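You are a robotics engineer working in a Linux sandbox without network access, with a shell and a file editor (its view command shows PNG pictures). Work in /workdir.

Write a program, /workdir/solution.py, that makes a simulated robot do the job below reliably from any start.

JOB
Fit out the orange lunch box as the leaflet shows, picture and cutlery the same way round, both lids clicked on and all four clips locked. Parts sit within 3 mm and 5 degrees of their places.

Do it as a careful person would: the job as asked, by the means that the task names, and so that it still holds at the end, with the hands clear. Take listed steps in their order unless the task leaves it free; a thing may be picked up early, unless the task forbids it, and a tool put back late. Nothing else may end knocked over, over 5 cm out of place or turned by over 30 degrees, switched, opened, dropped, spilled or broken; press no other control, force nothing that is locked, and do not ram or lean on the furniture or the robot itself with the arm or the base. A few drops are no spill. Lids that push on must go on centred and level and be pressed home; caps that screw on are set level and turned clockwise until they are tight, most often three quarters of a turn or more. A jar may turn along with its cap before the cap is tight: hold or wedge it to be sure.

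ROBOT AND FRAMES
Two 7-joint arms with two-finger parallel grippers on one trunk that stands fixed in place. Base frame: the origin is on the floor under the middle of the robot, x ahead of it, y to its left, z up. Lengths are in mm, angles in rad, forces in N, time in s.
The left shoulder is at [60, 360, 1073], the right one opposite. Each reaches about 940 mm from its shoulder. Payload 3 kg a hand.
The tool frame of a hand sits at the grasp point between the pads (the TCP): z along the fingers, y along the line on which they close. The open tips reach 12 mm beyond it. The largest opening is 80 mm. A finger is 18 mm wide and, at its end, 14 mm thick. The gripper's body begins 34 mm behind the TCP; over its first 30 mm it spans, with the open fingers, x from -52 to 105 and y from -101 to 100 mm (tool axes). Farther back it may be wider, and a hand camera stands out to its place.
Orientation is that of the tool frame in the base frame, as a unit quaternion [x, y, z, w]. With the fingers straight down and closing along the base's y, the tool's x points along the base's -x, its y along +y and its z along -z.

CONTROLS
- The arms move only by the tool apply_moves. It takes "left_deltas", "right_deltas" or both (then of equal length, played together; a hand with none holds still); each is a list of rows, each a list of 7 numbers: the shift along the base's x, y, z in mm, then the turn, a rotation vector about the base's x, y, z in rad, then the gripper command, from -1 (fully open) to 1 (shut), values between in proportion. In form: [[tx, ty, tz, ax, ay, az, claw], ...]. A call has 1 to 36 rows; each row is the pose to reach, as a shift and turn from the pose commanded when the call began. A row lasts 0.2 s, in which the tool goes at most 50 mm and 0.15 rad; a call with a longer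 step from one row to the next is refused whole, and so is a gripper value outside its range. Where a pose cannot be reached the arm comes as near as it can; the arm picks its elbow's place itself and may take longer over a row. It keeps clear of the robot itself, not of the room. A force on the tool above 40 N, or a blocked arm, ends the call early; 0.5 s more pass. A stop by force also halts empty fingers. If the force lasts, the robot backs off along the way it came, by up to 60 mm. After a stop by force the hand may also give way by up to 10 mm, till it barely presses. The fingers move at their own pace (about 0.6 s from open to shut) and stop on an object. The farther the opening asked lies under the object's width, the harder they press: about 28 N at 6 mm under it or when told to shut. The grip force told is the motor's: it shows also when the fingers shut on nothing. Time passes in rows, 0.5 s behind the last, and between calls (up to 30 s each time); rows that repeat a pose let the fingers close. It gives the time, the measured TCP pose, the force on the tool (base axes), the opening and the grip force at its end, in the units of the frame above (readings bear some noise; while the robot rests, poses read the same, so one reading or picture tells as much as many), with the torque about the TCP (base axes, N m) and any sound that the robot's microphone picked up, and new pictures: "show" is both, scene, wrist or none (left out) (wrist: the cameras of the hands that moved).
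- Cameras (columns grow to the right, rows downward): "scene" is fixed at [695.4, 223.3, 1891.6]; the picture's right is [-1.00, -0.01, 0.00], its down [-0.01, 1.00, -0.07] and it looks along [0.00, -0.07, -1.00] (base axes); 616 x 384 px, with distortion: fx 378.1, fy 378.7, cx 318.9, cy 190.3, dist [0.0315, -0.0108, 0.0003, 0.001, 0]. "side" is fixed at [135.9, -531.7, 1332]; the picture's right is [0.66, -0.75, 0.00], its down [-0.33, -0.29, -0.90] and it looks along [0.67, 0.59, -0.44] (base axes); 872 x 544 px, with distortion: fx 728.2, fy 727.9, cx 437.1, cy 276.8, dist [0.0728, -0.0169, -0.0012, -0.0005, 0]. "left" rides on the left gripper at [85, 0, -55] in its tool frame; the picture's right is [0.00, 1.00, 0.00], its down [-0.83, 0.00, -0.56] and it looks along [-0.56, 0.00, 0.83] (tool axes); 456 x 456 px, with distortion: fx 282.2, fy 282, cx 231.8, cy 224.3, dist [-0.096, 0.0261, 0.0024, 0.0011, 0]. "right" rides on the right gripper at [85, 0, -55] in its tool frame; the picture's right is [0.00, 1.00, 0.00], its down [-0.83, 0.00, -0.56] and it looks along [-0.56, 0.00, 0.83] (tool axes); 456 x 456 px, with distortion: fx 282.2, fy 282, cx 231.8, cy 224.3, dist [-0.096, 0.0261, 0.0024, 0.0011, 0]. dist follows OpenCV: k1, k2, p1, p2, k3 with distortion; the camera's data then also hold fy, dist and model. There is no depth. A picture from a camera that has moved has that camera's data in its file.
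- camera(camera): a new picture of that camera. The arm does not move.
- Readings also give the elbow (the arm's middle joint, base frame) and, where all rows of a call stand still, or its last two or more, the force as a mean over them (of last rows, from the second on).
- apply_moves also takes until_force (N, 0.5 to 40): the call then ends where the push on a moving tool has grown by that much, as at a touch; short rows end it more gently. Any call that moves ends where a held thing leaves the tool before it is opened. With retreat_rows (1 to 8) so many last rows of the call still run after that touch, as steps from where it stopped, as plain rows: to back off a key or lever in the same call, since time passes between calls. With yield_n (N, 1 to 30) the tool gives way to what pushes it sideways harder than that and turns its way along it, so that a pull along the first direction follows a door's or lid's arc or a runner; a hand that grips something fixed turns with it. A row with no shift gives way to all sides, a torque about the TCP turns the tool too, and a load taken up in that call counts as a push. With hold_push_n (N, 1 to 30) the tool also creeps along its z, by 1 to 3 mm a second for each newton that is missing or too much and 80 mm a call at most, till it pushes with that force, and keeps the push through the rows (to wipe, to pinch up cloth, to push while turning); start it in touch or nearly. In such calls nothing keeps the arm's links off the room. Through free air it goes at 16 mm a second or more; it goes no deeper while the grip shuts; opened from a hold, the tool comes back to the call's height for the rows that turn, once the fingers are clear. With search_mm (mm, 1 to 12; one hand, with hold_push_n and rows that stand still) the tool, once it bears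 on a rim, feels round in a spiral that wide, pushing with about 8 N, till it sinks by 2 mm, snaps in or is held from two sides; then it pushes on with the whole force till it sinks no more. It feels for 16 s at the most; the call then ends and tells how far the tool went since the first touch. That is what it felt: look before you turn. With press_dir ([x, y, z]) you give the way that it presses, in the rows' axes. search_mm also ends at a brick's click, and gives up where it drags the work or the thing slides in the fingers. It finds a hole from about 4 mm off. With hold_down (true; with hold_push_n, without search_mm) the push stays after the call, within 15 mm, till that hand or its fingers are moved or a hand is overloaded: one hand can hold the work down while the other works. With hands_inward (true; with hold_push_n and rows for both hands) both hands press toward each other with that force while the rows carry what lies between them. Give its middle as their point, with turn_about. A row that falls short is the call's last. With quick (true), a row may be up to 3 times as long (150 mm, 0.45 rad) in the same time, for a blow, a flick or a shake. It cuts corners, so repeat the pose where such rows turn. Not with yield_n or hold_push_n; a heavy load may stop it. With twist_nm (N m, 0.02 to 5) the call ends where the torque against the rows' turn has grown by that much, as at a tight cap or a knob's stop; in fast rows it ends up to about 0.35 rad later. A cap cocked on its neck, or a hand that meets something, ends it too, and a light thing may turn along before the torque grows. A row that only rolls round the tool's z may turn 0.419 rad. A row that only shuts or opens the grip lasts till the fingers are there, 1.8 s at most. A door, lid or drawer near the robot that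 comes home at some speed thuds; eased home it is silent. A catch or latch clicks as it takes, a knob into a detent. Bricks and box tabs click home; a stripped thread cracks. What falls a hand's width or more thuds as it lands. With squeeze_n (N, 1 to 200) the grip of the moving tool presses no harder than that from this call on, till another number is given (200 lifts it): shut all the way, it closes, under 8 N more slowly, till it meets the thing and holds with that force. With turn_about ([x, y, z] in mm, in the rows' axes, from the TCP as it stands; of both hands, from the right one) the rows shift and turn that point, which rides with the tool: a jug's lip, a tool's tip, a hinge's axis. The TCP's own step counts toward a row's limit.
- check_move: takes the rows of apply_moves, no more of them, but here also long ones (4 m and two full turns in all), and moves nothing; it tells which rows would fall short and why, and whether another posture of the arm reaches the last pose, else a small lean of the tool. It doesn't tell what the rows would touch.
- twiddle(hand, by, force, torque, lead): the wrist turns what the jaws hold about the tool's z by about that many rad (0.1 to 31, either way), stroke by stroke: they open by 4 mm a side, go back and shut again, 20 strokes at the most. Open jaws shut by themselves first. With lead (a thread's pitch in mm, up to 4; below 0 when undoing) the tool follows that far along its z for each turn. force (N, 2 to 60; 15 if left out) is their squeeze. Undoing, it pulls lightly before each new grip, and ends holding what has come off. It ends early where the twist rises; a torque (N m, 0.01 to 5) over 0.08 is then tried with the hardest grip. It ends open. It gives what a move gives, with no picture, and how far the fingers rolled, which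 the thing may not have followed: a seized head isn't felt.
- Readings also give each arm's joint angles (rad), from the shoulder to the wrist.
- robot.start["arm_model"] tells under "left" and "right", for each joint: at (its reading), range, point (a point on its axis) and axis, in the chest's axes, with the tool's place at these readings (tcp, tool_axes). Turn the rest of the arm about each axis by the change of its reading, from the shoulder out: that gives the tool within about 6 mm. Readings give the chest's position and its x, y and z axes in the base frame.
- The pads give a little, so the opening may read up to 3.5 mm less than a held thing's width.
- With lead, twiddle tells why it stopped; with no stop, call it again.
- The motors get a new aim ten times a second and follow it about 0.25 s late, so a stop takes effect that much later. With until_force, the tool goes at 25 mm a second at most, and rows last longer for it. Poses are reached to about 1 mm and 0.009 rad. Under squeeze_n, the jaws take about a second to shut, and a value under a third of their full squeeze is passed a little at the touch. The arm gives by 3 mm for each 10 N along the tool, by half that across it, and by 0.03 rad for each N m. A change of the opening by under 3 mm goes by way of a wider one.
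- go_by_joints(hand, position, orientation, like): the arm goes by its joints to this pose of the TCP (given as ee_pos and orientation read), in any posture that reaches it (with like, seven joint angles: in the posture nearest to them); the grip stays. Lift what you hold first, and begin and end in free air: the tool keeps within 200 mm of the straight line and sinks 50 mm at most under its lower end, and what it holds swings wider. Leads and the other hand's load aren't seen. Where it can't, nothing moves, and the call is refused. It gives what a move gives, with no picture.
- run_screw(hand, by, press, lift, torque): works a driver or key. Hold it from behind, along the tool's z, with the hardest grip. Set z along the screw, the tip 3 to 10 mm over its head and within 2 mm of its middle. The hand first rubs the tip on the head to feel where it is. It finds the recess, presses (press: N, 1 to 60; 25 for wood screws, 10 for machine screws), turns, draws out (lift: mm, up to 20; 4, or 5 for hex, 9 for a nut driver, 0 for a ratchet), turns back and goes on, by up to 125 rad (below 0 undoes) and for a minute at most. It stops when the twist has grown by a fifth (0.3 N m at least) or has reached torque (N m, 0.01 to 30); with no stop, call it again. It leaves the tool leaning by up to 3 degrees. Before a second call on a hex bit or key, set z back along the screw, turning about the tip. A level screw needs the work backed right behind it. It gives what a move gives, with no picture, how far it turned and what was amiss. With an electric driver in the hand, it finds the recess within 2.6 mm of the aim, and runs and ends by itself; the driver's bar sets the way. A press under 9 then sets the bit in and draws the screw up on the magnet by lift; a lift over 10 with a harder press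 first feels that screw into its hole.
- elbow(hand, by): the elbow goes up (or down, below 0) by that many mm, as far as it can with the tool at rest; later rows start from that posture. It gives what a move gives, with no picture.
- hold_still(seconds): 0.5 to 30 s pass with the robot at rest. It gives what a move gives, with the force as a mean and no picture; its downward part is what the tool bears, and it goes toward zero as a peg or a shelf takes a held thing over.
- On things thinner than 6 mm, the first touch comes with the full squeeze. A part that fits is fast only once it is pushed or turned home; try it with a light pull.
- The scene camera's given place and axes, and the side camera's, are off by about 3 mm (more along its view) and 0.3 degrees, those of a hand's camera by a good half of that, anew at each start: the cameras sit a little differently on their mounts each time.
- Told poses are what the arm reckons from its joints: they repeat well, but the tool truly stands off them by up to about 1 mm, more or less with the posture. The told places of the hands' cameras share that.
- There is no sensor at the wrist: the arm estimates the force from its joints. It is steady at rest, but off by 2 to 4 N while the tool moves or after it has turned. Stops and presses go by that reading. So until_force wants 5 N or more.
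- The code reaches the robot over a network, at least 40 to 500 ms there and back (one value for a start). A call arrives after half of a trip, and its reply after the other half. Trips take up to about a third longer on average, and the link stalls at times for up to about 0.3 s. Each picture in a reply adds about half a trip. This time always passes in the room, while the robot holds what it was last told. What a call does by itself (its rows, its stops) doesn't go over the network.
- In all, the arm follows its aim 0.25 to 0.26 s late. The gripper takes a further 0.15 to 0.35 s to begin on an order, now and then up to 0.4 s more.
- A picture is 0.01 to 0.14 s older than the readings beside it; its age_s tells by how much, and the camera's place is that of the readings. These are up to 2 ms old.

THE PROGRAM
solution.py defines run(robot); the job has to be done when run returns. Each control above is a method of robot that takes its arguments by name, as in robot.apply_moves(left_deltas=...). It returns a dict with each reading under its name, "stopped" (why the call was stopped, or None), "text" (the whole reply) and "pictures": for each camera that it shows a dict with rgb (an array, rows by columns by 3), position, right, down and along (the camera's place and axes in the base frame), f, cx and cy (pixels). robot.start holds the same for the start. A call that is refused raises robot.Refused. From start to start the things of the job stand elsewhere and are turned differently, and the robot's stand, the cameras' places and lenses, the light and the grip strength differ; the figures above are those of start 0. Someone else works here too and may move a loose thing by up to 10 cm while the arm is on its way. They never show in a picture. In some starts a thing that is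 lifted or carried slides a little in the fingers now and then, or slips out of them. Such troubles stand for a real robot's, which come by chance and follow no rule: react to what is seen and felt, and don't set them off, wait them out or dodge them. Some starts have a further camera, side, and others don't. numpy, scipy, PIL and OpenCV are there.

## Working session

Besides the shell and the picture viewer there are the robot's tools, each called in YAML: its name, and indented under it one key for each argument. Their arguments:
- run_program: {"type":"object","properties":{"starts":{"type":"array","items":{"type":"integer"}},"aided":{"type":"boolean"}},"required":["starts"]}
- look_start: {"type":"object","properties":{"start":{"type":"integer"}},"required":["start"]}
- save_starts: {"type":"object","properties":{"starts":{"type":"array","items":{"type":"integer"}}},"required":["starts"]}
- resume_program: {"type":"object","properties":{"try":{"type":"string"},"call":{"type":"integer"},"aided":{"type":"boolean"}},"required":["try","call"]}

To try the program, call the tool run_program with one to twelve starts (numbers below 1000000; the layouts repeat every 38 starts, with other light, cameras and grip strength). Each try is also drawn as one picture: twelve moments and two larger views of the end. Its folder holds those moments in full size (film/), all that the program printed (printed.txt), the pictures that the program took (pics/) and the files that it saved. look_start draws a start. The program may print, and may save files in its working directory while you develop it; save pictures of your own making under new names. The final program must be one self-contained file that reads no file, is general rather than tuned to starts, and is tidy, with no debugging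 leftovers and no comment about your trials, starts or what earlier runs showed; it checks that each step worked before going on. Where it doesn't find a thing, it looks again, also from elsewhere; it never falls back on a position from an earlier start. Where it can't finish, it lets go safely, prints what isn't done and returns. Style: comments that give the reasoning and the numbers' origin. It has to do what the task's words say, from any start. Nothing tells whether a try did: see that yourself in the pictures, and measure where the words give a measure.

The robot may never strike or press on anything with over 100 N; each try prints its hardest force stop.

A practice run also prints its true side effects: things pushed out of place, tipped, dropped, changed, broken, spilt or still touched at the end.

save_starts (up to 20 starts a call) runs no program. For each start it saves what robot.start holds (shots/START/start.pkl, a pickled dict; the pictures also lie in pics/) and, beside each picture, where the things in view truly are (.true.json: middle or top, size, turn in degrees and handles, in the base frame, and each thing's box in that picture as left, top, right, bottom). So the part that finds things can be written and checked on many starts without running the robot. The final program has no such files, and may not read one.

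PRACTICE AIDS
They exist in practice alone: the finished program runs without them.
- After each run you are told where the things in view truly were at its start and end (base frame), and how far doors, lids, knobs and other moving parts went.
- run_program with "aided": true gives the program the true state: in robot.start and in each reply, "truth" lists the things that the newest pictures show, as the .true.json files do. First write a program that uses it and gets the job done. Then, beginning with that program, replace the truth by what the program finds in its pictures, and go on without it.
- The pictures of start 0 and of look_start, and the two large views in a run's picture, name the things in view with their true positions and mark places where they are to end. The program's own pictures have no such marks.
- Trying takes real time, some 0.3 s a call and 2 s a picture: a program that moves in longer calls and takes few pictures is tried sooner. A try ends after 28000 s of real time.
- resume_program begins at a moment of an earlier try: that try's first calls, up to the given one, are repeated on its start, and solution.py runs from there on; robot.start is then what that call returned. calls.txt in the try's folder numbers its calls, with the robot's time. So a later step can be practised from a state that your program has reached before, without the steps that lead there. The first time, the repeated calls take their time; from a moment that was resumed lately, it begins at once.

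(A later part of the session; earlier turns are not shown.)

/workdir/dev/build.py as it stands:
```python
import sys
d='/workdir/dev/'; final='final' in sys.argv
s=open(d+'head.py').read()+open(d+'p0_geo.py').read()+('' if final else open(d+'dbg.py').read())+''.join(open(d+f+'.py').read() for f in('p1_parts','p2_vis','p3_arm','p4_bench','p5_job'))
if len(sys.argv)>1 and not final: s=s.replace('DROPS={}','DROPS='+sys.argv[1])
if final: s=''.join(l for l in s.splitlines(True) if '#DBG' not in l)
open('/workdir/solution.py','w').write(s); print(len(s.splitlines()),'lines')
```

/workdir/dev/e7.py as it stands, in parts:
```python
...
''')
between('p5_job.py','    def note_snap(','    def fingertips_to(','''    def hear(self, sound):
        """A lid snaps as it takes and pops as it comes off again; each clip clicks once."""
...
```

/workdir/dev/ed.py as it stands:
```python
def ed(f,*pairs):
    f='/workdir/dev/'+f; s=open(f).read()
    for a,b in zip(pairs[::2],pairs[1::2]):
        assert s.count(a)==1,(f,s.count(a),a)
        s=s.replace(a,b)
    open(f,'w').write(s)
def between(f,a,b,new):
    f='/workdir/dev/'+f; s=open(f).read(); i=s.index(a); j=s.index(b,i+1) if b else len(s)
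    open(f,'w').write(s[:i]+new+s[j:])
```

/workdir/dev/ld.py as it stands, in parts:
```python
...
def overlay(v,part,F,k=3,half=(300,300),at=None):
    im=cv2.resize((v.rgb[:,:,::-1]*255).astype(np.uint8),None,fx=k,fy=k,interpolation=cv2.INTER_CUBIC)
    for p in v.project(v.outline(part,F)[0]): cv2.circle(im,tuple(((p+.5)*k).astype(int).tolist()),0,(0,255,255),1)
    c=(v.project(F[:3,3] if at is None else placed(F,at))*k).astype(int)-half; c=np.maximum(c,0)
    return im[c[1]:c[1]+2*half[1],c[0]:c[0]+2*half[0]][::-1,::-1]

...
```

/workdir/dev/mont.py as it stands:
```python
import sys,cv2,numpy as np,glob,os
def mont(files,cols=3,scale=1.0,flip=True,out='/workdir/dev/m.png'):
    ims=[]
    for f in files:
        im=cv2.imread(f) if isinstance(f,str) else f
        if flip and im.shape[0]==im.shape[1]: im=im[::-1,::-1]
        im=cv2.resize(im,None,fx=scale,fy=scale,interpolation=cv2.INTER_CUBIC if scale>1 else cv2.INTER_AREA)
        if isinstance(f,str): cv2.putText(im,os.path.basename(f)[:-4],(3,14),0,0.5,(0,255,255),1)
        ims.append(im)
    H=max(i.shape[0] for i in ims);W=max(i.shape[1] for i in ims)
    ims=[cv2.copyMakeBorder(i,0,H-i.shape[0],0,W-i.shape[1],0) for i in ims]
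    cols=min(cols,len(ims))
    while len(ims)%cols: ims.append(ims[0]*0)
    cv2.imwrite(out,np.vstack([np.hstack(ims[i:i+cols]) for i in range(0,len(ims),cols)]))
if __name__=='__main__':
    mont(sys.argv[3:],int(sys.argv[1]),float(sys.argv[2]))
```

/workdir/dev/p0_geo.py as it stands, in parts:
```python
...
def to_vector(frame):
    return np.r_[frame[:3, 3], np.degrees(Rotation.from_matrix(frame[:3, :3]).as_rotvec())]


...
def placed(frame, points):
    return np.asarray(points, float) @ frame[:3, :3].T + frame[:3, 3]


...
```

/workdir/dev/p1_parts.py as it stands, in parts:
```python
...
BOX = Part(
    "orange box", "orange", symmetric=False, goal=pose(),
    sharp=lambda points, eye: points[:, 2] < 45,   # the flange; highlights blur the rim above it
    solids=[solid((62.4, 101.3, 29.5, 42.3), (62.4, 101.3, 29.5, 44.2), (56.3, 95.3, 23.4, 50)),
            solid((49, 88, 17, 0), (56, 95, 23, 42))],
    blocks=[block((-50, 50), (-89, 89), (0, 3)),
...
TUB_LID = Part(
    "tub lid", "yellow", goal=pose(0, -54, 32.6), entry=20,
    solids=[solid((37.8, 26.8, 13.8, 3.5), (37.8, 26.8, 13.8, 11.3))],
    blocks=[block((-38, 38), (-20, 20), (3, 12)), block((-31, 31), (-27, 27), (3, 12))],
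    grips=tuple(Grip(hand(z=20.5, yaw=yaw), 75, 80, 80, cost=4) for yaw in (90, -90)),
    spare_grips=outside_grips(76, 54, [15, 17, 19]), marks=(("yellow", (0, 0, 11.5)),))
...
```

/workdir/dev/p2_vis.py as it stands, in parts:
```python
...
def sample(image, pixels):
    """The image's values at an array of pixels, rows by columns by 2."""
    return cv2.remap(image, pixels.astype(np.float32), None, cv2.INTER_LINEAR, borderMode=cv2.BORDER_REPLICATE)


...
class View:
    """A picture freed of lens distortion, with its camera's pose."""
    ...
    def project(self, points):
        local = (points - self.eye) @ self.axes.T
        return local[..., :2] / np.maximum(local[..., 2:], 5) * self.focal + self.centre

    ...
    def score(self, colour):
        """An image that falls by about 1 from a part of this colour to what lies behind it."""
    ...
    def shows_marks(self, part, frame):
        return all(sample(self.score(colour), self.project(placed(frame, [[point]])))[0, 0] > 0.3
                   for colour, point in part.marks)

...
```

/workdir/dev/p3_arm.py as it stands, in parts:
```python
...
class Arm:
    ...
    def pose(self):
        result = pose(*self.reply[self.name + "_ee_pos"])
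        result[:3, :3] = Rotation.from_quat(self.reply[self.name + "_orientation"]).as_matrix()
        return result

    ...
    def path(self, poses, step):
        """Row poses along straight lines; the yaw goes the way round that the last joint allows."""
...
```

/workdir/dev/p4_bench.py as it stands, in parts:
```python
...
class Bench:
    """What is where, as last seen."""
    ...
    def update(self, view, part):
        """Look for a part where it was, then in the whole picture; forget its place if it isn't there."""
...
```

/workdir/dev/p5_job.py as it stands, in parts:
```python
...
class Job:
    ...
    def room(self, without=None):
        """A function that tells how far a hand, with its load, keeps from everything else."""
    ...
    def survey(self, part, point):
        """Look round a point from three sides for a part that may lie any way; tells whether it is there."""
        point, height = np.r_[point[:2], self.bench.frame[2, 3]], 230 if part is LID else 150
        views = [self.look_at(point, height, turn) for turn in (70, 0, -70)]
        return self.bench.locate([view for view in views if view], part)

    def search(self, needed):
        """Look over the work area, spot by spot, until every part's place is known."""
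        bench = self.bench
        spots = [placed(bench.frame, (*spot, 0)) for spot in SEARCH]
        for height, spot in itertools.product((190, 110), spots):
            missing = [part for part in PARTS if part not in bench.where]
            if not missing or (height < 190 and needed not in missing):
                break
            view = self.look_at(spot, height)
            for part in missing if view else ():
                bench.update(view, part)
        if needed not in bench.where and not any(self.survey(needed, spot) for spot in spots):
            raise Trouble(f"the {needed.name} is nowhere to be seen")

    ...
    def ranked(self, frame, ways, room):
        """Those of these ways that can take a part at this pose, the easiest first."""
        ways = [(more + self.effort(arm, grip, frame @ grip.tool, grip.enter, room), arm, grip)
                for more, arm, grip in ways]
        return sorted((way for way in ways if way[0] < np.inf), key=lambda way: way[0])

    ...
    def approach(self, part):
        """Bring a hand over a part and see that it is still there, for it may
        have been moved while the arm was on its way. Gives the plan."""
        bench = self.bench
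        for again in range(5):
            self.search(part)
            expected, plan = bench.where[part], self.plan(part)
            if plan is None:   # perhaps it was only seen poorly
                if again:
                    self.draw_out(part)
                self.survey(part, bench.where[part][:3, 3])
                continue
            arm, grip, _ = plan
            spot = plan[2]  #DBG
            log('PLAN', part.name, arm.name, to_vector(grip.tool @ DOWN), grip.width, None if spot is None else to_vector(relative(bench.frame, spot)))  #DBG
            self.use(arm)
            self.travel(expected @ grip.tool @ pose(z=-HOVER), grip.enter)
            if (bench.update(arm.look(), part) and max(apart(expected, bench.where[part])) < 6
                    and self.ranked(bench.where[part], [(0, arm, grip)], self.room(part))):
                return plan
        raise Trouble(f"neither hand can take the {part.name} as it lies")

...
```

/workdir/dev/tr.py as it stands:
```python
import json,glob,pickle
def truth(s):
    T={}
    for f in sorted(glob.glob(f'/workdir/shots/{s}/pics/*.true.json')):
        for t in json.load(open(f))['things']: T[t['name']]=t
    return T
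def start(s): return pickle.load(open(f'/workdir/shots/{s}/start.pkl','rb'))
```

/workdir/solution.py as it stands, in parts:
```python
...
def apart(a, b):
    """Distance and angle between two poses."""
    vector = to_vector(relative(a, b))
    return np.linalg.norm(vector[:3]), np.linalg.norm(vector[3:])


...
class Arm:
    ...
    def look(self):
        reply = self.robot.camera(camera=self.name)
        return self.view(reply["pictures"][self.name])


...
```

```bash
cd /workdir/dev && cat > g1.py <<'E'
from ld import *
def pv(f):
    p=json.load(open(f[:-4]+'.json')); p['rgb']=cv2.imread(f)[:,:,::-1]; return View(p)
if __name__=='__main__':
    import ld; ld.log=print
    b=Bench(pose(685,135,769)); b.where[BOX]=b.frame
    d='/workdir/runs/066_start206/pics/'
    for n in ('020','091','095','100'):
        v=pv(d+n+'_right.png'); before=b.where.get(TUB_LID)
        print(n,b.update(v,TUB_LID), to_vector(b.where[TUB_LID]) if TUB_LID in b.where else None)
        if before is not None:
            px=v.project(placed(before,[[(0,0,11.5)]])); print('  mark',v.shows_marks(TUB_LID,before),cv2.cvtColor(sample(v.rgb,px),cv2.COLOR_RGB2HSV))
            k=v; F=before
    a=overlay(k,TUB_LID,F,half=(300,300))[::-1,::-1]
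    s=cv2.cvtColor(cv2.resize((k.score('yellow')*255).astype(np.uint8),(600,600)),cv2.COLOR_GRAY2BGR)
    cv2.imwrite('m.png',np.hstack([a,s]))
E
python3 g1.py
```

```text
  measure tub lid free 0.99 flat 0.71 seen 1.00 [  16.32 -387.39   -9.      0.      0.     81.3 ] free-flat [  2.18   2.61   9.16   1.84 -14.65   3.93]
  measure tub lid free 0.99 flat 0.70 seen 1.00 [  16.34 -387.39   -9.      0.      0.     81.28] free-flat [  2.17   2.62   9.15   1.84 -14.64   3.94]
  measure tub lid free 0.99 flat 0.71 seen 1.00 [  16.33 -387.39   -9.      0.      0.     81.3 ] free-flat [  2.18   2.62   9.17   1.84 -14.65   3.93]
  measure tub lid free 0.99 flat 0.70 seen 1.00 [  16.34 -387.39   -9.      0.      0.     81.28] free-flat [  2.17   2.62   9.14   1.84 -14.64   3.94]
  measure tub lid free 0.99 flat 0.70 seen 1.00 [  16.34 -387.38   -9.      0.      0.     81.28] free-flat [  2.18   2.63   9.17   1.85 -14.65   3.95]
020 True [ 699.07 -249.84  769.17   12.02  -10.88   84.75]
  measure tub lid free 0.70 flat 0.48 seen 1.00 [  16.28 -386.71   -9.      0.      0.     88.83] free-flat [  0.79  -1.06   7.88   1.74 -15.08  -3.22]
  measure tub lid free 0.70 flat 0.49 seen 1.00 [  16.27 -386.72   -9.      0.      0.     88.82] free-flat [  0.82  -1.12   7.9    1.33 -15.24  -3.32]
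  measure tub lid free 0.69 flat 0.49 seen 1.00 [  16.27 -386.72   -9.      0.      0.     88.82] free-flat [  0.8   -1.07   7.87   1.67 -15.15  -3.24]
  measure tub lid free 0.56 flat 0.04 seen 1.00 [  20.85 -387.62   -9.      0.      0.    155.67] free-flat [  3.44  -1.88  -8.97 -40.14  33.66   7.44]
  measure tub lid free 0.69 flat 0.49 seen 1.00 [  16.27 -386.72   -9.      0.      0.     88.83] free-flat [  0.79  -1.07   7.88   1.68 -15.14  -3.25]
  measure tub lid free 0.69 flat 0.49 seen 1.00 [  16.27 -386.72   -9.      0.      0.     88.82] free-flat [  0.78  -1.07   7.88   1.73 -15.12  -3.23]
091 False None
  mark False [[[47.46  0.38  0.9 ]]]
  measure tub lid free 1.00 flat 0.71 seen 1.00 [  16.1  -386.89   -9.      0.      0.     81.36] free-flat [  2.05   2.68   9.22   1.85 -14.67   3.92]
  measure tub lid free 1.00 flat 0.71 seen 1.00 [  16.1  -386.89   -9.      0.      0.     81.36] free-flat [  2.05   2.67   9.22   1.85 -14.66   3.92]
  measure tub lid free 1.00 flat 0.71 seen 1.00 [  16.1  -386.88   -9.      0.      0.     81.36] free-flat [  2.04   2.68   9.24   1.86 -14.68   3.93]
  measure tub lid free 1.00 flat 0.71 seen 1.00 [  16.1  -386.88   -9.      0.      0.     81.36] free-flat [  2.04   2.67   9.21   1.84 -14.66   3.92]
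  measure tub lid free 1.00 flat 0.71 seen 1.00 [  16.1  -386.88   -9.      0.      0.     81.36] free-flat [  2.05   2.68   9.24   1.85 -14.68   3.93]
095 True [ 698.76 -249.46  769.24   12.05  -10.89   84.8 ]
  measure tub lid free 0.71 flat 0.51 seen 1.00 [  16.3  -386.43   -9.      0.      0.     88.62] free-flat [  0.89  -1.21   8.01   0.44 -15.24  -3.35]
  measure tub lid free 0.71 flat 0.51 seen 1.00 [  16.3  -386.42   -9.      0.      0.     88.62] free-flat [  0.9   -1.21   8.     0.41 -15.25  -3.34]
  measure tub lid free 0.71 flat 0.51 seen 1.00 [  16.3  -386.43   -9.      0.      0.     88.62] free-flat [  0.89  -1.21   8.01   0.41 -15.25  -3.35]
  measure tub lid free 0.59 flat 0.13 seen 1.00 [  26.88 -386.13   -9.      0.      0.    176.78] free-flat [  8.39  -2.97 -11.1  -33.22  39.56 -11.7 ]
  measure tub lid free 0.71 flat 0.51 seen 1.00 [  16.3  -386.42   -9.      0.      0.     88.63] free-flat [  0.89  -1.21   8.     0.43 -15.25  -3.35]
  measure tub lid free 0.58 flat 0.20 seen 1.00 [  29.45 -367.38    0.      0.      0.    174.76] free-flat [  9.56   2.39 -40.83 -38.38  25.57  -5.89]
100 False None
  mark False [[[48.    0.38  0.89]]]
```

View /workdir/dev/m.png

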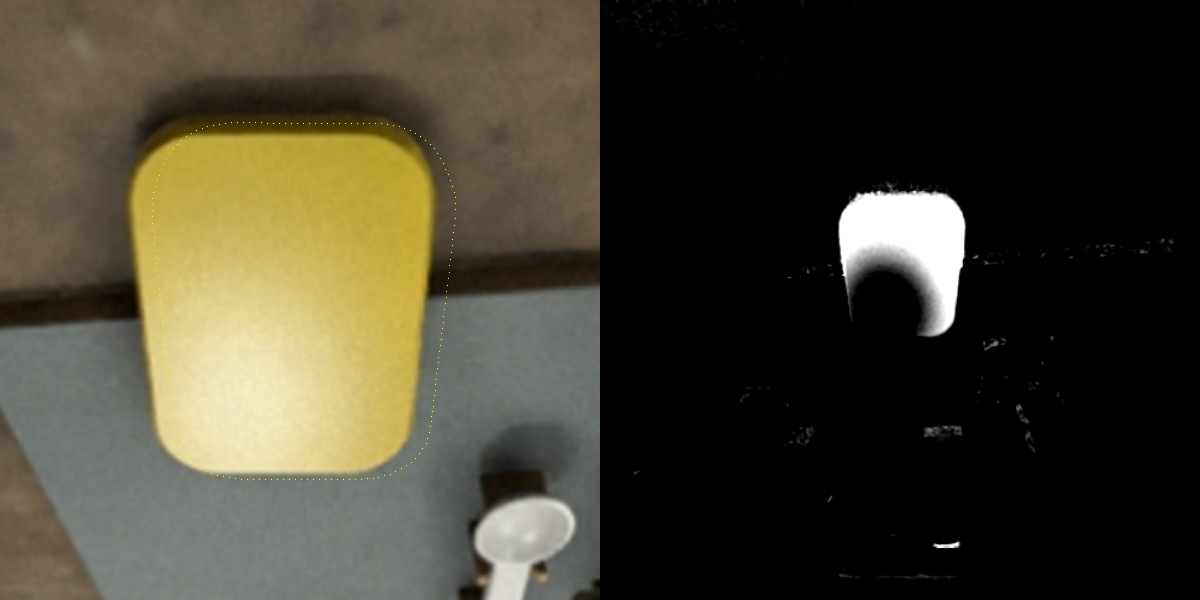

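```bash
cd /workdir/dev && cp ../solution.py bak/solution_final_065.py && python3 - <<'E'
from ed import *
ed('p5_job.py',
'''        bench = self.bench
        for again in range(5):
            self.search(part)
''','''        bench, unmoved = self.bench, False
        for again in range(5):
            self.search(part)
''',
'''            if (bench.update(arm.look(), part) and max(apart(expected, bench.where[part])) < 6
                    and self.ranked(bench.where[part], [(0, arm, grip)], self.room(part))):
                return plan
''','''            if bench.update(arm.look(), part):
                at = bench.where[part]
                if max(apart(expected, at)) < 6 and self.ranked(at, [(0, arm, grip)], self.room(part)):
                    return plan
            elif unmoved:   # just seen there from other sides; from this one, glare can wash its colour out
                bench.where[part] = expected
                return plan
            else:
                unmoved = self.survey(part, expected[:3, 3]) and apart(expected, bench.where[part])[0] < 6
''')
E
python3 build.py; cat lg; cat ev | head -30
```

```text
1608 lines
#!/bin/bash
# lg RUN : the log, shortened
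cat /workdir/runs/$1*/log.txt | sed 's/stopped in row \([0-9]*\).*changed by.*/TOUCH\1/; s/  */ /g; s/\[ /[/g; s/ \]/]/g; s/-0\. /0 /g; s/0\. /0 /g; s/lunch //' 
#!/bin/bash
# ev RUN : events on one line each step
./lg $1 | grep -E "^(STEP|INSPECT|PUT|PRESS|CLIP|TROUBLE)" | sed 's/^INSPECT \(.*\) \([0-9.]*\) mm \([0-9.]*\) deg.*/I:\1 \2\/\3/; s/^PUT .* short \([-0-9.]*\) \[.*\] /put \1 /; s/^PRESS .* short/press/; s/^CLIP [a-z]* clip//; s/ False//; s/ \[\]//' | tr '\n' ';' | sed "s/;STEP/\nSTEP/g; s/;I:box lid 0.0\/0.0//g" | sed -z "s/\nSTEP \([a-z]*\) clip;/ \1/g"; echo
```

run_program:
  starts: [206,202,205,207,212]
  aided: true

```text
start 206: the program ran to its end; ended at 362 s after 237 calls; force stops 0; side effects: none; picture: runs/067_start206/film.png
truly, at the start (base frame, mm): lunch box divider middle [680.0, -25.0, 791.0], turned -90.0 degrees; pickle tub middle [721.0, -100.0, 785.0], turned -90.0 degrees; small spoon middle [647.0, -150.0, 784.0], turned -90.0 degrees; small fork middle [605.0, -150.0, 783.0], turned -90.0 degrees; pickle tub lid middle [701.0, -250.0, 774.0], turned -4.0 degrees; balloon lunch box lid middle [675.0, 385.0, 799.0], turned -90.0 degrees; orange lunch box right end clip middle [675.0, 272.0, 805.0], turned to 110.0 degrees (shut 0.0, open 110.0); orange lunch box middle [685.0, 135.0, 794.0], turned -90.0 degrees; lunch box work board middle [665.0, 135.0, 779.0], turned -90.0 degrees; purple lunch box left end clip middle [695.0, -480.0, 932.0], turned to -0.0 degrees (shut 0.0, open 110.0); orange lunch box near side clip middle [600.0, 385.0, 805.0], turned to 110.0 degrees (shut 0.0, open 110.0); purple lunch box near side clip middle [636.0, -583.0, 932.0], turned to -0.0 degrees (shut 0.0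, open 110.0); purple lunch box lid middle [700.0, -580.0, 941.0], turned -87.0 degrees; orange lunch box far side clip middle [750.0, 385.0, 805.0], turned to 110.0 degrees (shut 0.0, open 110.0); purple lunch box middle [700.0, -580.0, 915.0], turned -87.0 degrees; lunch box leaflet middle [879.0, 149.0, 893.0], turned -90.0 degrees
truly, at the end (base frame, mm): lunch box divider middle [686.0, 117.0, 794.0], turned -91.0 degrees; pickle tub middle [684.0, 82.0, 788.0], turned -90.0 degrees; small spoon middle [705.0, 170.0, 792.0], turned -91.0 degrees; small fork middle [665.0, 173.0, 791.0], turned -91.0 degrees; pickle tub lid middle [684.0, 82.0, 807.0], turned -91.0 degrees; balloon lunch box lid middle [685.0, 135.0, 820.0], turned -91.0 degrees; purple lunch box near side clip middle [636.0, -583.0, 932.0], turned to -0.0 degrees (shut 0.0, open 110.0); purple lunch box left end clip middle [695.0, -480.0, 932.0], turned to -0.0 degrees (shut 0.0, open 110.0); purple lunch box lid middle [700.0, -580.0, 941.0], turned -87.0 degrees; purple lunch box middle [700.0, -580.0, 915.0], turned -87.0 degrees; purple lunch box far side clip middle [764.0, -577.0, 932.0], turned to -0.0 degrees (shut 0.0, open 110.0); orange lunch box left end clip middle [686.0, 239.0, 812.0], turned to 0.2 degrees (shut 0.0, open 110.0); orange lunch box near side clip middle [620.0, 135.0, 811.0], turned to 0.3 degrees (shut 0.0, open 110.0)
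truly, parts that move: orange lunch box right end clip turns from 0 (shut) to 110 (open) degrees: 110 at the start, 0.2 to 110 on the way, 0.3 at the end; purple lunch box left end clip turns from 0 (shut) to 110 (open) degrees: -0 at the start, -0 to -0 on the way, -0 at the end; orange lunch box near side clip turns from 0 (shut) to 110 (open) degrees: 110 at the start, 0.2 to 110 on the way, 0.3 at the end; purple lunch box near side clip turns from 0 (shut) to 110 (open) degrees: -0 at the start, -0 to -0 on the way, -0 at the end; orange lunch box far side clip turns from 0 (shut) to 110 (open) degrees: 110 at the start, 0.2 to 110 on the way, 0.3 at the end; purple lunch box far side clip turns from 0 (shut) to 110 (open) degrees: -0 at the start, -0 to -0 on the way, -0 at the end; orange lunch box left end clip turns from 0 (shut) to 110 (open) degrees: 110 at the start, 0.2 to 110 on the way, 0.2 at the end; pink lunch box near side clip turns from 0 (shut) to 110 (open) degrees: -0 at the start, -0 to -0 on the way, -0 at the end
The lunch box is fitted out and locked.

start 202: the program ran to its end; ended at 391 s after 253 calls; force stops 0; side effects: none; picture: runs/067_start202/film.png
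truly, at the start (base frame, mm): lunch box divider middle [730.0, 25.0, 791.0], turned -90.0 degrees; pickle tub middle [716.0, -247.0, 776.0], turned -37.0 degrees; small spoon middle [697.0, -100.0, 784.0], turned -90.0 degrees; small fork middle [655.0, -100.0, 783.0], turned -90.0 degrees; pickle tub lid middle [791.0, -78.0, 775.0], turned 38.0 degrees; balloon lunch box lid middle [725.0, 435.0, 799.0], turned -90.0 degrees; purple lunch box left end clip middle [745.0, -430.0, 932.0], turned to -0.0 degrees (shut 0.0, open 110.0); purple lunch box near side clip middle [685.0, -534.0, 932.0], turned to -0.0 degrees (shut 0.0, open 110.0); orange lunch box right end clip middle [725.0, 321.0, 805.0], turned to 110.0 degrees (shut 0.0, open 110.0); orange lunch box near side clip middle [650.0, 435.0, 805.0], turned to 110.0 degrees (shut 0.0, open 110.0); orange lunch box middle [735.0, 185.0, 794.0], turned -90.0 degrees; lunch box work board middle [715.0, 185.0, 779.0], turned -90.0 degrees; purple lunch box lid middle [750.0, -530.0, 941.0], turned -87.0 degrees; purple lunch box middle [750.0, -530.0, 915.0], turned -87.0 degrees
truly, at the end (base frame, mm): lunch box divider middle [735.0, 168.0, 794.0], turned -89.0 degrees; pickle tub middle [737.0, 132.0, 788.0], turned 92.0 degrees; small spoon middle [754.0, 221.0, 792.0], turned -90.0 degrees; small fork middle [715.0, 223.0, 791.0], turned -89.0 degrees; pickle tub lid middle [737.0, 132.0, 806.0], turned 92.0 degrees; balloon lunch box lid middle [735.0, 186.0, 820.0], turned -90.0 degrees; purple lunch box near side clip middle [685.0, -534.0, 932.0], turned to -0.0 degrees (shut 0.0, open 110.0); purple lunch box left end clip middle [745.0, -430.0, 932.0], turned to -0.0 degrees (shut 0.0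, open 110.0); purple lunch box lid middle [750.0, -530.0, 941.0], turned -87.0 degrees; purple lunch box middle [750.0, -530.0, 915.0], turned -87.0 degrees; orange lunch box left end clip middle [734.0, 290.0, 812.0], turned to 0.3 degrees (shut 0.0, open 110.0); orange lunch box near side clip middle [669.0, 185.0, 811.0], turned to 0.5 degrees (shut 0.0, open 110.0)
truly, parts that move: purple lunch box left end clip turns from 0 (shut) to 110 (open) degrees: -0 at the start, -0 to -0 on the way, -0 at the end; purple lunch box near side clip turns from 0 (shut) to 110 (open) degrees: -0 at the start, -0 to -0 on the way, -0 at the end; orange lunch box right end clip turns from 0 (shut) to 110 (open) degrees: 110 at the start, 0.2 to 110 on the way, 0.3 at the end; orange lunch box near side clip turns from 0 (shut) to 110 (open) degrees: 110 at the start, 0.2 to 110 on the way, 0.5 at the end; orange lunch box far side clip turns from 0 (shut) to 110 (open) degrees: 110 at the start, 0.2 to 110 on the way, 0.2 at the end; orange lunch box left end clip turns from 0 (shut) to 110 (open) degrees: 110 at the start, 0.3 to 110 on the way, 0.3 at the end; right bench cupboard door turns from 0 (shut) to 108 (open) degrees: 0 at the start, 0 to 0 on the way, 0 at the end
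The lunch box is fitted out and locked.

start 205: the program ran to its end; ended at 465 s after 261 calls; force stops 0; side effects: none; picture: runs/067_start205/film.png
truly, at the start (base frame, mm): lunch box divider middle [780.0, 25.0, 791.0], turned -90.0 degrees; pickle tub middle [821.0, -50.0, 785.0], turned -90.0 degrees; small spoon middle [747.0, -100.0, 784.0], turned -90.0 degrees; small fork middle [705.0, -100.0, 783.0], turned -90.0 degrees; pickle tub lid middle [842.0, -152.0, 775.0], turned -100.0 degrees; balloon lunch box lid middle [775.0, 435.0, 799.0], turned -90.0 degrees; orange lunch box right end clip middle [775.0, 321.0, 805.0], turned to 110.0 degrees (shut 0.0, open 110.0); orange lunch box near side clip middle [700.0, 435.0, 805.0], turned to 110.0 degrees (shut 0.0, open 110.0); orange lunch box middle [785.0, 185.0, 794.0], turned -90.0 degrees; lunch box work board middle [765.0, 185.0, 779.0], turned -90.0 degrees; purple lunch box left end clip middle [795.0, -430.0, 932.0], turned to -0.0 degrees (shut 0.0, open 110.0); orange lunch box far side clip middle [850.0, 435.0, 805.0], turned to 110.0 degrees (shut 0.0, open 110.0); purple lunch box near side clip middle [735.0, -534.0, 932.0], turned to -0.0 degrees (shut 0.0, open 110.0); orange lunch box left end clip middle [775.0, 548.0, 805.0], turned to 110.0 degrees (shut 0.0, open 110.0); lunch box leaflet middle [979.0, 199.0, 893.0], turned -90.0 degrees; purple lunch box lid middle [800.0, -530.0, 941.0], turned -87.0 degrees
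truly, at the end (base frame, mm): lunch box divider middle [785.0, 168.0, 794.0], turned -90.0 degrees; pickle tub middle [784.0, 132.0, 788.0], turned 90.0 degrees; small spoon middle [804.0, 222.0, 792.0], turned -90.0 degrees; small fork middle [764.0, 222.0, 791.0], turned -90.0 degrees; pickle tub lid middle [784.0, 132.0, 807.0], turned -90.0 degrees; balloon lunch box lid middle [784.0, 186.0, 820.0], turned -90.0 degrees; purple lunch box near side clip middle [735.0, -534.0, 932.0], turned to -0.0 degrees (shut 0.0, open 110.0); purple lunch box left end clip middle [795.0, -430.0, 932.0], turned to -0.0 degrees (shut 0.0, open 110.0); purple lunch box lid middle [800.0, -530.0, 941.0], turned -87.0 degrees; purple lunch box middle [800.0, -530.0, 915.0], turned -87.0 degrees
truly, parts that move: orange lunch box right end clip turns from 0 (shut) to 110 (open) degrees: 110 at the start, 0.2 to 110 on the way, 0.2 at the end; orange lunch box near side clip turns from 0 (shut) to 110 (open) degrees: 110 at the start, 0.3 to 110 on the way, 0.4 at the end; purple lunch box left end clip turns from 0 (shut) to 110 (open) degrees: -0 at the start, -0 to -0 on the way, -0 at the end; orange lunch box far side clip turns from 0 (shut) to 110 (open) degrees: 110 at the start, 0.1 to 110 on the way, 0.3 at the end; purple lunch box near side clip turns from 0 (shut) to 110 (open) degrees: -0 at the start, -0 to -0 on the way, -0 at the end; orange lunch box left end clip turns from 0 (shut) to 110 (open) degrees: 110 at the start, 0.2 to 110 on the way, 0.2 at the end; pink lunch box right end clip turns from 0 (shut) to 110 (open) degrees: -0 at the start, -0 to -0 on the way, -0 at the end; right bench cupboard door turns from 0 (shut) to 108 (open) degrees: 0 at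 the start, 0 to 0 on the way, 0 at the end
The lunch box is fitted out and locked.

start 207: the program ran to its end; ended at 600 s after 369 calls; force stops 0; side effects: none; picture: runs/067_start207/film.png
truly, at the start (base frame, mm): lunch box divider middle [780.0, -25.0, 791.0], turned -90.0 degrees; pickle tub middle [821.0, -100.0, 785.0], turned -90.0 degrees; small spoon middle [747.0, -150.0, 784.0], turned -90.0 degrees; small fork middle [705.0, -150.0, 783.0], turned -90.0 degrees; pickle tub lid middle [908.0, -200.0, 768.0], turned 60.0 degrees; balloon lunch box lid middle [775.0, 385.0, 799.0], turned -90.0 degrees; orange lunch box near side clip middle [700.0, 385.0, 805.0], turned to 110.0 degrees (shut 0.0, open 110.0); orange lunch box right end clip middle [775.0, 271.0, 805.0], turned to 110.0 degrees (shut 0.0, open 110.0); lunch box work board middle [765.0, 135.0, 779.0], turned -90.0 degrees; orange lunch box middle [785.0, 135.0, 794.0], turned -90.0 degrees; purple lunch box left end clip middle [795.0, -480.0, 932.0], turned to -0.0 degrees (shut 0.0, open 110.0); orange lunch box far side clip middle [850.0, 385.0, 805.0], turned to 110.0 degrees (shut 0.0, open 110.0); orange lunch box left end clip middle [775.0, 498.0, 805.0], turned to 110.0 degrees (shut 0.0, open 110.0); purple lunch box near side clip middle [735.0, -584.0, 932.0], turned to -0.0 degrees (shut 0.0, open 110.0)
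truly, at the end (base frame, mm): lunch box divider middle [788.0, 118.0, 794.0], turned -90.0 degrees; pickle tub middle [787.0, 83.0, 788.0], turned 91.0 degrees; small spoon middle [806.0, 173.0, 792.0], turned -89.0 degrees; small fork middle [766.0, 172.0, 791.0], turned -89.0 degrees; pickle tub lid middle [787.0, 83.0, 807.0], turned 90.0 degrees; balloon lunch box lid middle [787.0, 136.0, 820.0], turned -90.0 degrees; purple lunch box near side clip middle [735.0, -584.0, 932.0], turned to -0.0 degrees (shut 0.0, open 110.0); purple lunch box left end clip middle [795.0, -480.0, 932.0], turned to -0.0 degrees (shut 0.0, open 110.0); purple lunch box lid middle [800.0, -580.0, 941.0], turned -87.0 degrees; purple lunch box middle [800.0, -580.0, 915.0], turned -87.0 degrees
truly, parts that move: orange lunch box near side clip turns from 0 (shut) to 110 (open) degrees: 110 at the start, 0.4 to 110 on the way, 0.4 at the end; orange lunch box right end clip turns from 0 (shut) to 110 (open) degrees: 110 at the start, 0.2 to 110 on the way, 0.3 at the end; purple lunch box left end clip turns from 0 (shut) to 110 (open) degrees: -0 at the start, -0 to -0 on the way, -0 at the end; orange lunch box far side clip turns from 0 (shut) to 110 (open) degrees: 110 at the start, 0.4 to 110 on the way, 0.4 at the end; orange lunch box left end clip turns from 0 (shut) to 110 (open) degrees: 110 at the start, 0.2 to 110 on the way, 0.2 at the end; purple lunch box near side clip turns from 0 (shut) to 110 (open) degrees: -0 at the start, -0 to -0 on the way, -0 at the end; pink lunch box near side clip turns from 0 (shut) to 110 (open) degrees: -0 at the start, -0 to -0 on the way, -0 at the end; right bench cupboard door turns from 0 (shut) to 108 (open) degrees: 0 at the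 start, 0 to 0 on the way, 0 at the end
Trouble: the fingers met something over the tub lid
The lunch box is fitted out and locked.

start 212: the program ran to its end; ended at 379 s after 245 calls; force stops 0; side effects: none; picture: runs/067_start212/film.png
truly, at the start (base frame, mm): lunch box divider middle [680.0, 75.0, 791.0], turned -90.0 degrees; pickle tub middle [789.0, -21.0, 781.0], turned -173.0 degrees; small spoon middle [647.0, -50.0, 784.0], turned -90.0 degrees; small fork middle [605.0, -50.0, 783.0], turned -90.0 degrees; pickle tub lid middle [673.0, -159.0, 772.0], turned 124.0 degrees; balloon lunch box lid middle [675.0, 485.0, 799.0], turned -90.0 degrees; purple lunch box left end clip middle [695.0, -380.0, 932.0], turned to -0.0 degrees (shut 0.0, open 110.0); purple lunch box near side clip middle [635.0, -484.0, 932.0], turned to -0.0 degrees (shut 0.0, open 110.0); purple lunch box lid middle [700.0, -480.0, 941.0], turned -87.0 degrees; purple lunch box middle [700.0, -480.0, 915.0], turned -87.0 degrees; orange lunch box right end clip middle [675.0, 371.0, 805.0], turned to 110.0 degrees (shut 0.0, open 110.0); orange lunch box middle [685.0, 235.0, 794.0], turned -90.0 degrees; lunch box work board middle [665.0, 235.0, 779.0], turned -90.0 degrees; orange lunch box near side clip middle [600.0, 485.0, 805.0], turned to 110.0 degrees (shut 0.0, open 110.0)
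truly, at the end (base frame, mm): lunch box divider middle [686.0, 217.0, 794.0], turned -90.0 degrees; pickle tub middle [685.0, 181.0, 788.0], turned -90.0 degrees; small spoon middle [705.0, 270.0, 792.0], turned -90.0 degrees; small fork middle [665.0, 272.0, 791.0], turned -90.0 degrees; pickle tub lid middle [685.0, 181.0, 807.0], turned 90.0 degrees; balloon lunch box lid middle [685.0, 234.0, 820.0], turned -90.0 degrees; purple lunch box near side clip middle [635.0, -484.0, 932.0], turned to -0.0 degrees (shut 0.0, open 110.0); purple lunch box lid middle [700.0, -480.0, 941.0], turned -87.0 degrees; purple lunch box left end clip middle [695.0, -380.0, 932.0], turned to -0.0 degrees (shut 0.0, open 110.0); purple lunch box middle [700.0, -480.0, 915.0], turned -87.0 degrees; orange lunch box near side clip middle [619.0, 235.0, 811.0], turned to 0.4 degrees (shut 0.0, open 110.0); orange lunch box left end clip middle [685.0, 339.0, 812.0], turned to 0.2 degrees (shut 0.0, open 110.0); lunch box work board middle [665.0, 235.0, 779.0], turned -90.0 degrees; orange lunch box middle [685.0, 235.0, 794.0], turned -90.0 degrees
truly, parts that move: purple lunch box left end clip turns from 0 (shut) to 110 (open) degrees: -0 at the start, -0 to -0 on the way, -0 at the end; purple lunch box near side clip turns from 0 (shut) to 110 (open) degrees: -0 at the start, -0 to -0 on the way, -0 at the end; orange lunch box right end clip turns from 0 (shut) to 110 (open) degrees: 110 at the start, 0.2 to 110 on the way, 0.2 at the end; orange lunch box near side clip turns from 0 (shut) to 110 (open) degrees: 110 at the start, 0.4 to 110 on the way, 0.4 at the end; orange lunch box far side clip turns from 0 (shut) to 110 (open) degrees: 110 at the start, 0.2 to 110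 on the way, 0.3 at the end; right bench cupboard door turns from 0 (shut) to 108 (open) degrees: 0 at the start, 0 to 0 on the way, 0 at the end; orange lunch box left end clip turns from 0 (shut) to 110 (open) degrees: 110 at the start, 0.2 to 110 on the way, 0.2 at the end
The lunch box is fitted out and locked.
```

```bash
cd /workdir/dev && ./lg 067_start206 | awk '/^STEP tub lid/,/^STEP fork/' | grep -vE "^ [0-9.]+ [lr] " | sed 's/LOOK \([0-9]*\).*\(tlid[^|]*\).*/LOOK \1 \2/' | cut -c1-130 | uniq | head -30; echo ======; ./lg 067_start207 | awk '/^STEP tub lid/,/^STEP fork/' | sed 's/LOOK \([0-9]*\).*\(tlid[^|]*\).*/LOOK \1 \2/' | grep -E "TOUCH|^[A-Z]|LOOK|triang|measure|still" | cut -c1-150 | head -60
```

```text
STEP tub lid
PLAN tub lid right [0 0 15. 0 0 0.] 53 [-75. -195. 0 0 0 30.]
 LOOK 8 tlid 701 -250 774 y86 t15 
 measure tub lid free 0.71 flat 0.52 seen 1.00 [15.6 -383.4 -9. 0 0 88.4] free-flat [1.3 -1. 7.5 1.1 -15.3 -3.]
 measure tub lid free 0.71 flat 0.53 seen 1.00 [15.6 -383.4 -9. 0 0 88.4] free-flat [1.3 -1. 7.5 1.3 -15.3 -2.9]
 measure tub lid free 0.70 flat 0.52 seen 1.00 [15.6 -383.4 -9. 0 0 88.4] free-flat [1.3 -1. 7.5 1.3 -15.3 -2.9]
 measure tub lid free 0.58 flat 0.19 seen 1.00 [28.7 -365.4 0 0 0 174.8] free-flat [9.5 14.7 -20.3 -34.5 39. -10.1]
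 measure tub lid free 0.71 flat 0.52 seen 1.00 [15.6 -383.4 -9. 0 0 88.4] free-flat [1.3 -1. 7.5 1.3 -15.3 -2.9]
 measure tub lid free 0.71 flat 0.52 seen 1.00 [15.6 -383.4 -9. 0 0 88.4] free-flat [1.3 -1. 7.5 1.2 -15.3 -3.]
 LOOK 9 tlid 701 -250 774 y86 t15 
 LOOK 10 tlid 701 -250 774 y86 t15 
 LOOK 11 tlid 701 -250 774 y86 t15 
 triangulate tub lid 0.97 (array([16.4, -382.9, -1.1, 11.5, -10.9, 84.8]), np.float64(14.0))
PLAN tub lid right [0 0 15. 0 0 0.] 53 [-75. -195. 0 0 0 30.]
 LOOK 12 tlid 701 -250 774 y86 t15 
 still tub lid 0.71
 LOOK 13 tlid 610 -61 845 y30 t1 
 in hand tub lid 0.95 slid 0.97 [-0.3 0 -0.7 -0.1 -0.5 0.2] [-0.5 0 -0.5 -0.1 -0.8 0.2]
PLAN tub lid left [0 0 20.5 0 0 -90.] 75 None
 LOOK 14 tlid 610 -60 775 y30 t0 
 measure tub lid free 1.00 flat 0.99 seen 1.00 [-74.6 -195.5 0 0 0 30.1] free-flat [0 0.3 0.3 0.8 0.5 -0.3]
 LOOK 15 tlid 684 80 879 y1 t2 
 in hand tub lid 0.98 slid 0.98 [0.3 0.4 -0.8 1.4 -0.3 -0.3] [0.4 0.5 -0.9 1.5 -0.2 -0.2]
 confirm orange box 0.99 seen 0.43 [0.4 0 -0.2 0 0 -0.1]
 confirm tub 1.00 seen 1.00 [-0.1 0.8 -0.2 0 0 0.1]
PUT tub lid short -0.4 [0.2 0.3] False
 tips room 9.6
PRESS tub lid short 0.1 True
 LOOK 16 tlid 684 81 807 y0 t0 
 measure orange box free 0.98 flat 0.99 seen 1.00 [-0.9 -0.8 0 0 0 -0.6] free-flat [-0.1 0 -1.1 0 0.3 0.]
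======
STEP tub lid
PLAN tub lid right [10 0 16. 0 50 0.] 53 [-88. -150 0 0 0 150.]
 LOOK 10 tlid 908 -200 768 y150 t4 
 measure tub lid free 0.99 flat 0.97 seen 1.00 [124.7 -335.1 -9. 0 0 150.5] free-flat [0.3 0.1 1.3 1.6 -2.9 0.]
 177.8 r [112.3 -328.7 10.1] e-8 yaw 150.5 [-24.7 -43.5] err [-3. 1.7 3.1] F -2.2 1.0 0.9 w 68.0 0.1 TOUCH9
 179.4 r [113.1 -328.9 9.8] e-9 yaw 150.5 [-24.5 -43.3] err [-2.2 1.5 2.8] F 0.1 -2.0 0.3 w 68.0 0.1 TOUCH5
TROUBLE the fingers met something over the tub lid
 LOOK 11 tlid 908 -200 768 y151 t4 
 LOOK 12 tlid 908 -200 768 y151 t4 
 LOOK 13 tlid 908 -200 768 y151 t4 
 triangulate tub lid 0.91 (array([123.8, -336.5, -7.9, 5.2, 2.2, 150.3]), np.float64(4.0))
 LOOK 14 tlid 908 -200 768 y151 t4 
 measure orange box free 0.98 flat 0.97 seen 1.00 [0.4 0.4 0 0 0 0.1] free-flat [0 0 -0.6 0.1 0.1 0.]
 measure tub free 1.00 flat 1.00 seen 1.00 [0.4 -53.5 3. 0 0 -179.7] free-flat [0.2 0.1 0.1 0.4 -0.3 -0.1]
INSPECT tub 0.1 mm 0.3 deg [0 0.1 0 0 0 -179.7]
 measure divider free 0.99 flat 0.98 seen 1.00 [0.9 -17.6 3. 0 0 -0.1] free-flat [-1.7 0.2 2.7 -0.1 -1.2 0.1]
INSPECT divider 0.5 mm 0.2 deg [0.5 0 0 0 0 -0.2]
STEP tub lid
PLAN tub lid right [20 0 16. 0 50 0.] 53 [-88. -150 0 0 0 150.]
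 LOOK 15 tlid 908 -200 768 y151 t4 
 still tub lid 0.98
 233.3 r [106.9 -325. 12.2] e-6 yaw 151.5 [-24.3 -39.4] err [-0.5 0.7 1.8] F -2.3 -1.3 1.7 w 68.0 0.1 TOUCH12
 LOOK 16 tlid 696 -14 846 y151 t1 
 246.4 r [-107.3 -138.4 17.3] e0 yaw 148.9 [-25.8 -42.6] err [0.1 0 5.1] F -1.6 -2.1 2.3 w 53.4 23.5 TOUCH8
PLAN tub lid left [0 0 20.5 0 0 90.] 75 None
 LOOK 17 tlid 696 -15 775 y150 t0 
 measure tub lid free 0.82 flat 0.82 seen 1.00 [-88.1 -150.1 0 0 0 149.8] free-flat [0 0.1 -0.4 0.3 0 -0.]
 LOOK 18 tlid 785 81 879 y180 t2 
 285.9 l [1.9 -52.5 51.8] e9 yaw -89.1 [0.2 1.4] err [0.2 0 3.5] F -0.9 -0.6 1.8 w 75.0 23.7 TOUCH14
PUT tub lid short -0.5 [0.2 0.] False
 295.7 l [2.1 -52.7 56.6] e10 yaw -89.9 [0 0.2] err [0.7 -0.2 6.] F -0.4 -0.2 3.0 w 0.0 18.0 heard: snap TOUCH16
PRESS tub lid short 0.0 True
 LOOK 19 tlid 787 83 807 y180 t0 
 measure orange box free 0.97 flat 0.97 seen 1.00 [1.5 0.8 0 0 0 0.5] free-flat [-0.2 0 -0.1 0.2 0.3 0.]
 measure tub lid free 0.95 flat 0.96 seen 1.00 [2. -52.7 32.6 0 0 -179.6] free-flat [0.5 -0.3 0.4 -1.2 0.4 0.1]
INSPECT tub lid 0.5 mm 0.1 deg [0 0.5 0 0 0 179.9]
 measure divider free 0.96 flat 0.95 seen 1.00 [2.7 -17.2 3. 0 0 0.4] free-flat [-2.4 0.3 3.5 -0.1 -0.5 0.1]
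INSPECT divider 1.0 mm 0.1 deg [1. 0 0 0 0 -0.1]
STEP fork
```

```bash
cd /workdir && python3 - <<'E'
import glob,os,cv2,numpy as np
rows=[]
for s,a,b in (('202',7,17),('205',9,19),('212',4,14)):
    fs=[f for f in sorted(glob.glob(f'runs/066_start{s}/pics/*.png')) if not os.path.basename(f).startswith('000')][a:b]
    T=[]
    for f in fs:
        im=cv2.resize(cv2.imread(f),(190,190),interpolation=cv2.INTER_AREA); cv2.putText(im,s+' '+os.path.basename(f)[:-4],(2,14),0,0.5,(0,255,255),1); T.append(im)
    rows.append(np.hstack(T))
cv2.imwrite('/tmp/sheet.png',np.vstack(rows))
E
```

```text
(no output)
```

View /tmp/sheet.png

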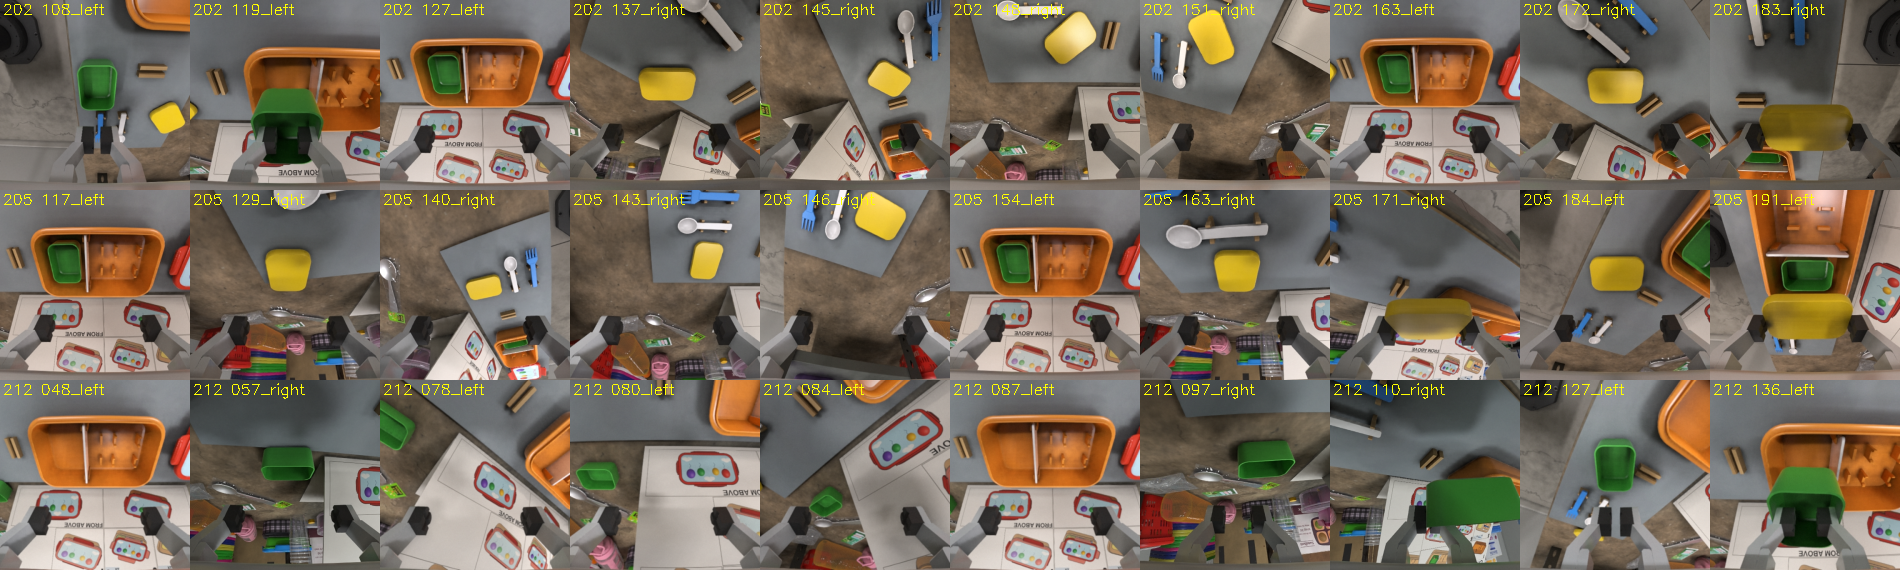

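```bash
cd /workdir/dev && python3 build.py final && cp p5_job.py bak/ && cd .. && md5sum solution.py && python3 -m py_compile solution.py && awk 'length>120' solution.py | wc -l && grep -nE "DBG|log\(|truth|open\(|pickle" solution.py; diff dev/bak/solution_final_065.py solution.py
```

```text
1547 lines
6b3bc542f8711376216ee3b5cb99e8ef  solution.py
0
435:                score = np.log((smooth.min(axis=2) if colour == "white" else smooth[..., 1]) + 0.05) / np.log(1.5)
1250c1250
<         bench = self.bench
---
>         bench, unmoved = self.bench, False
1262,1263c1262,1267
<             if (bench.update(arm.look(), part) and max(apart(expected, bench.where[part])) < 6
<                     and self.ranked(bench.where[part], [(0, arm, grip)], self.room(part))):
---
>             if bench.update(arm.look(), part):
>                 at = bench.where[part]
>                 if max(apart(expected, at)) < 6 and self.ranked(at, [(0, arm, grip)], self.room(part)):
>                     return plan
>             elif unmoved:   # just seen there from other sides; from this one, glare can wash its colour out
>                 bench.where[part] = expected
1264a1269,1270
>             else:
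>                 unmoved = self.survey(part, expected[:3, 3]) and apart(expected, bench.where[part])[0] < 6
```

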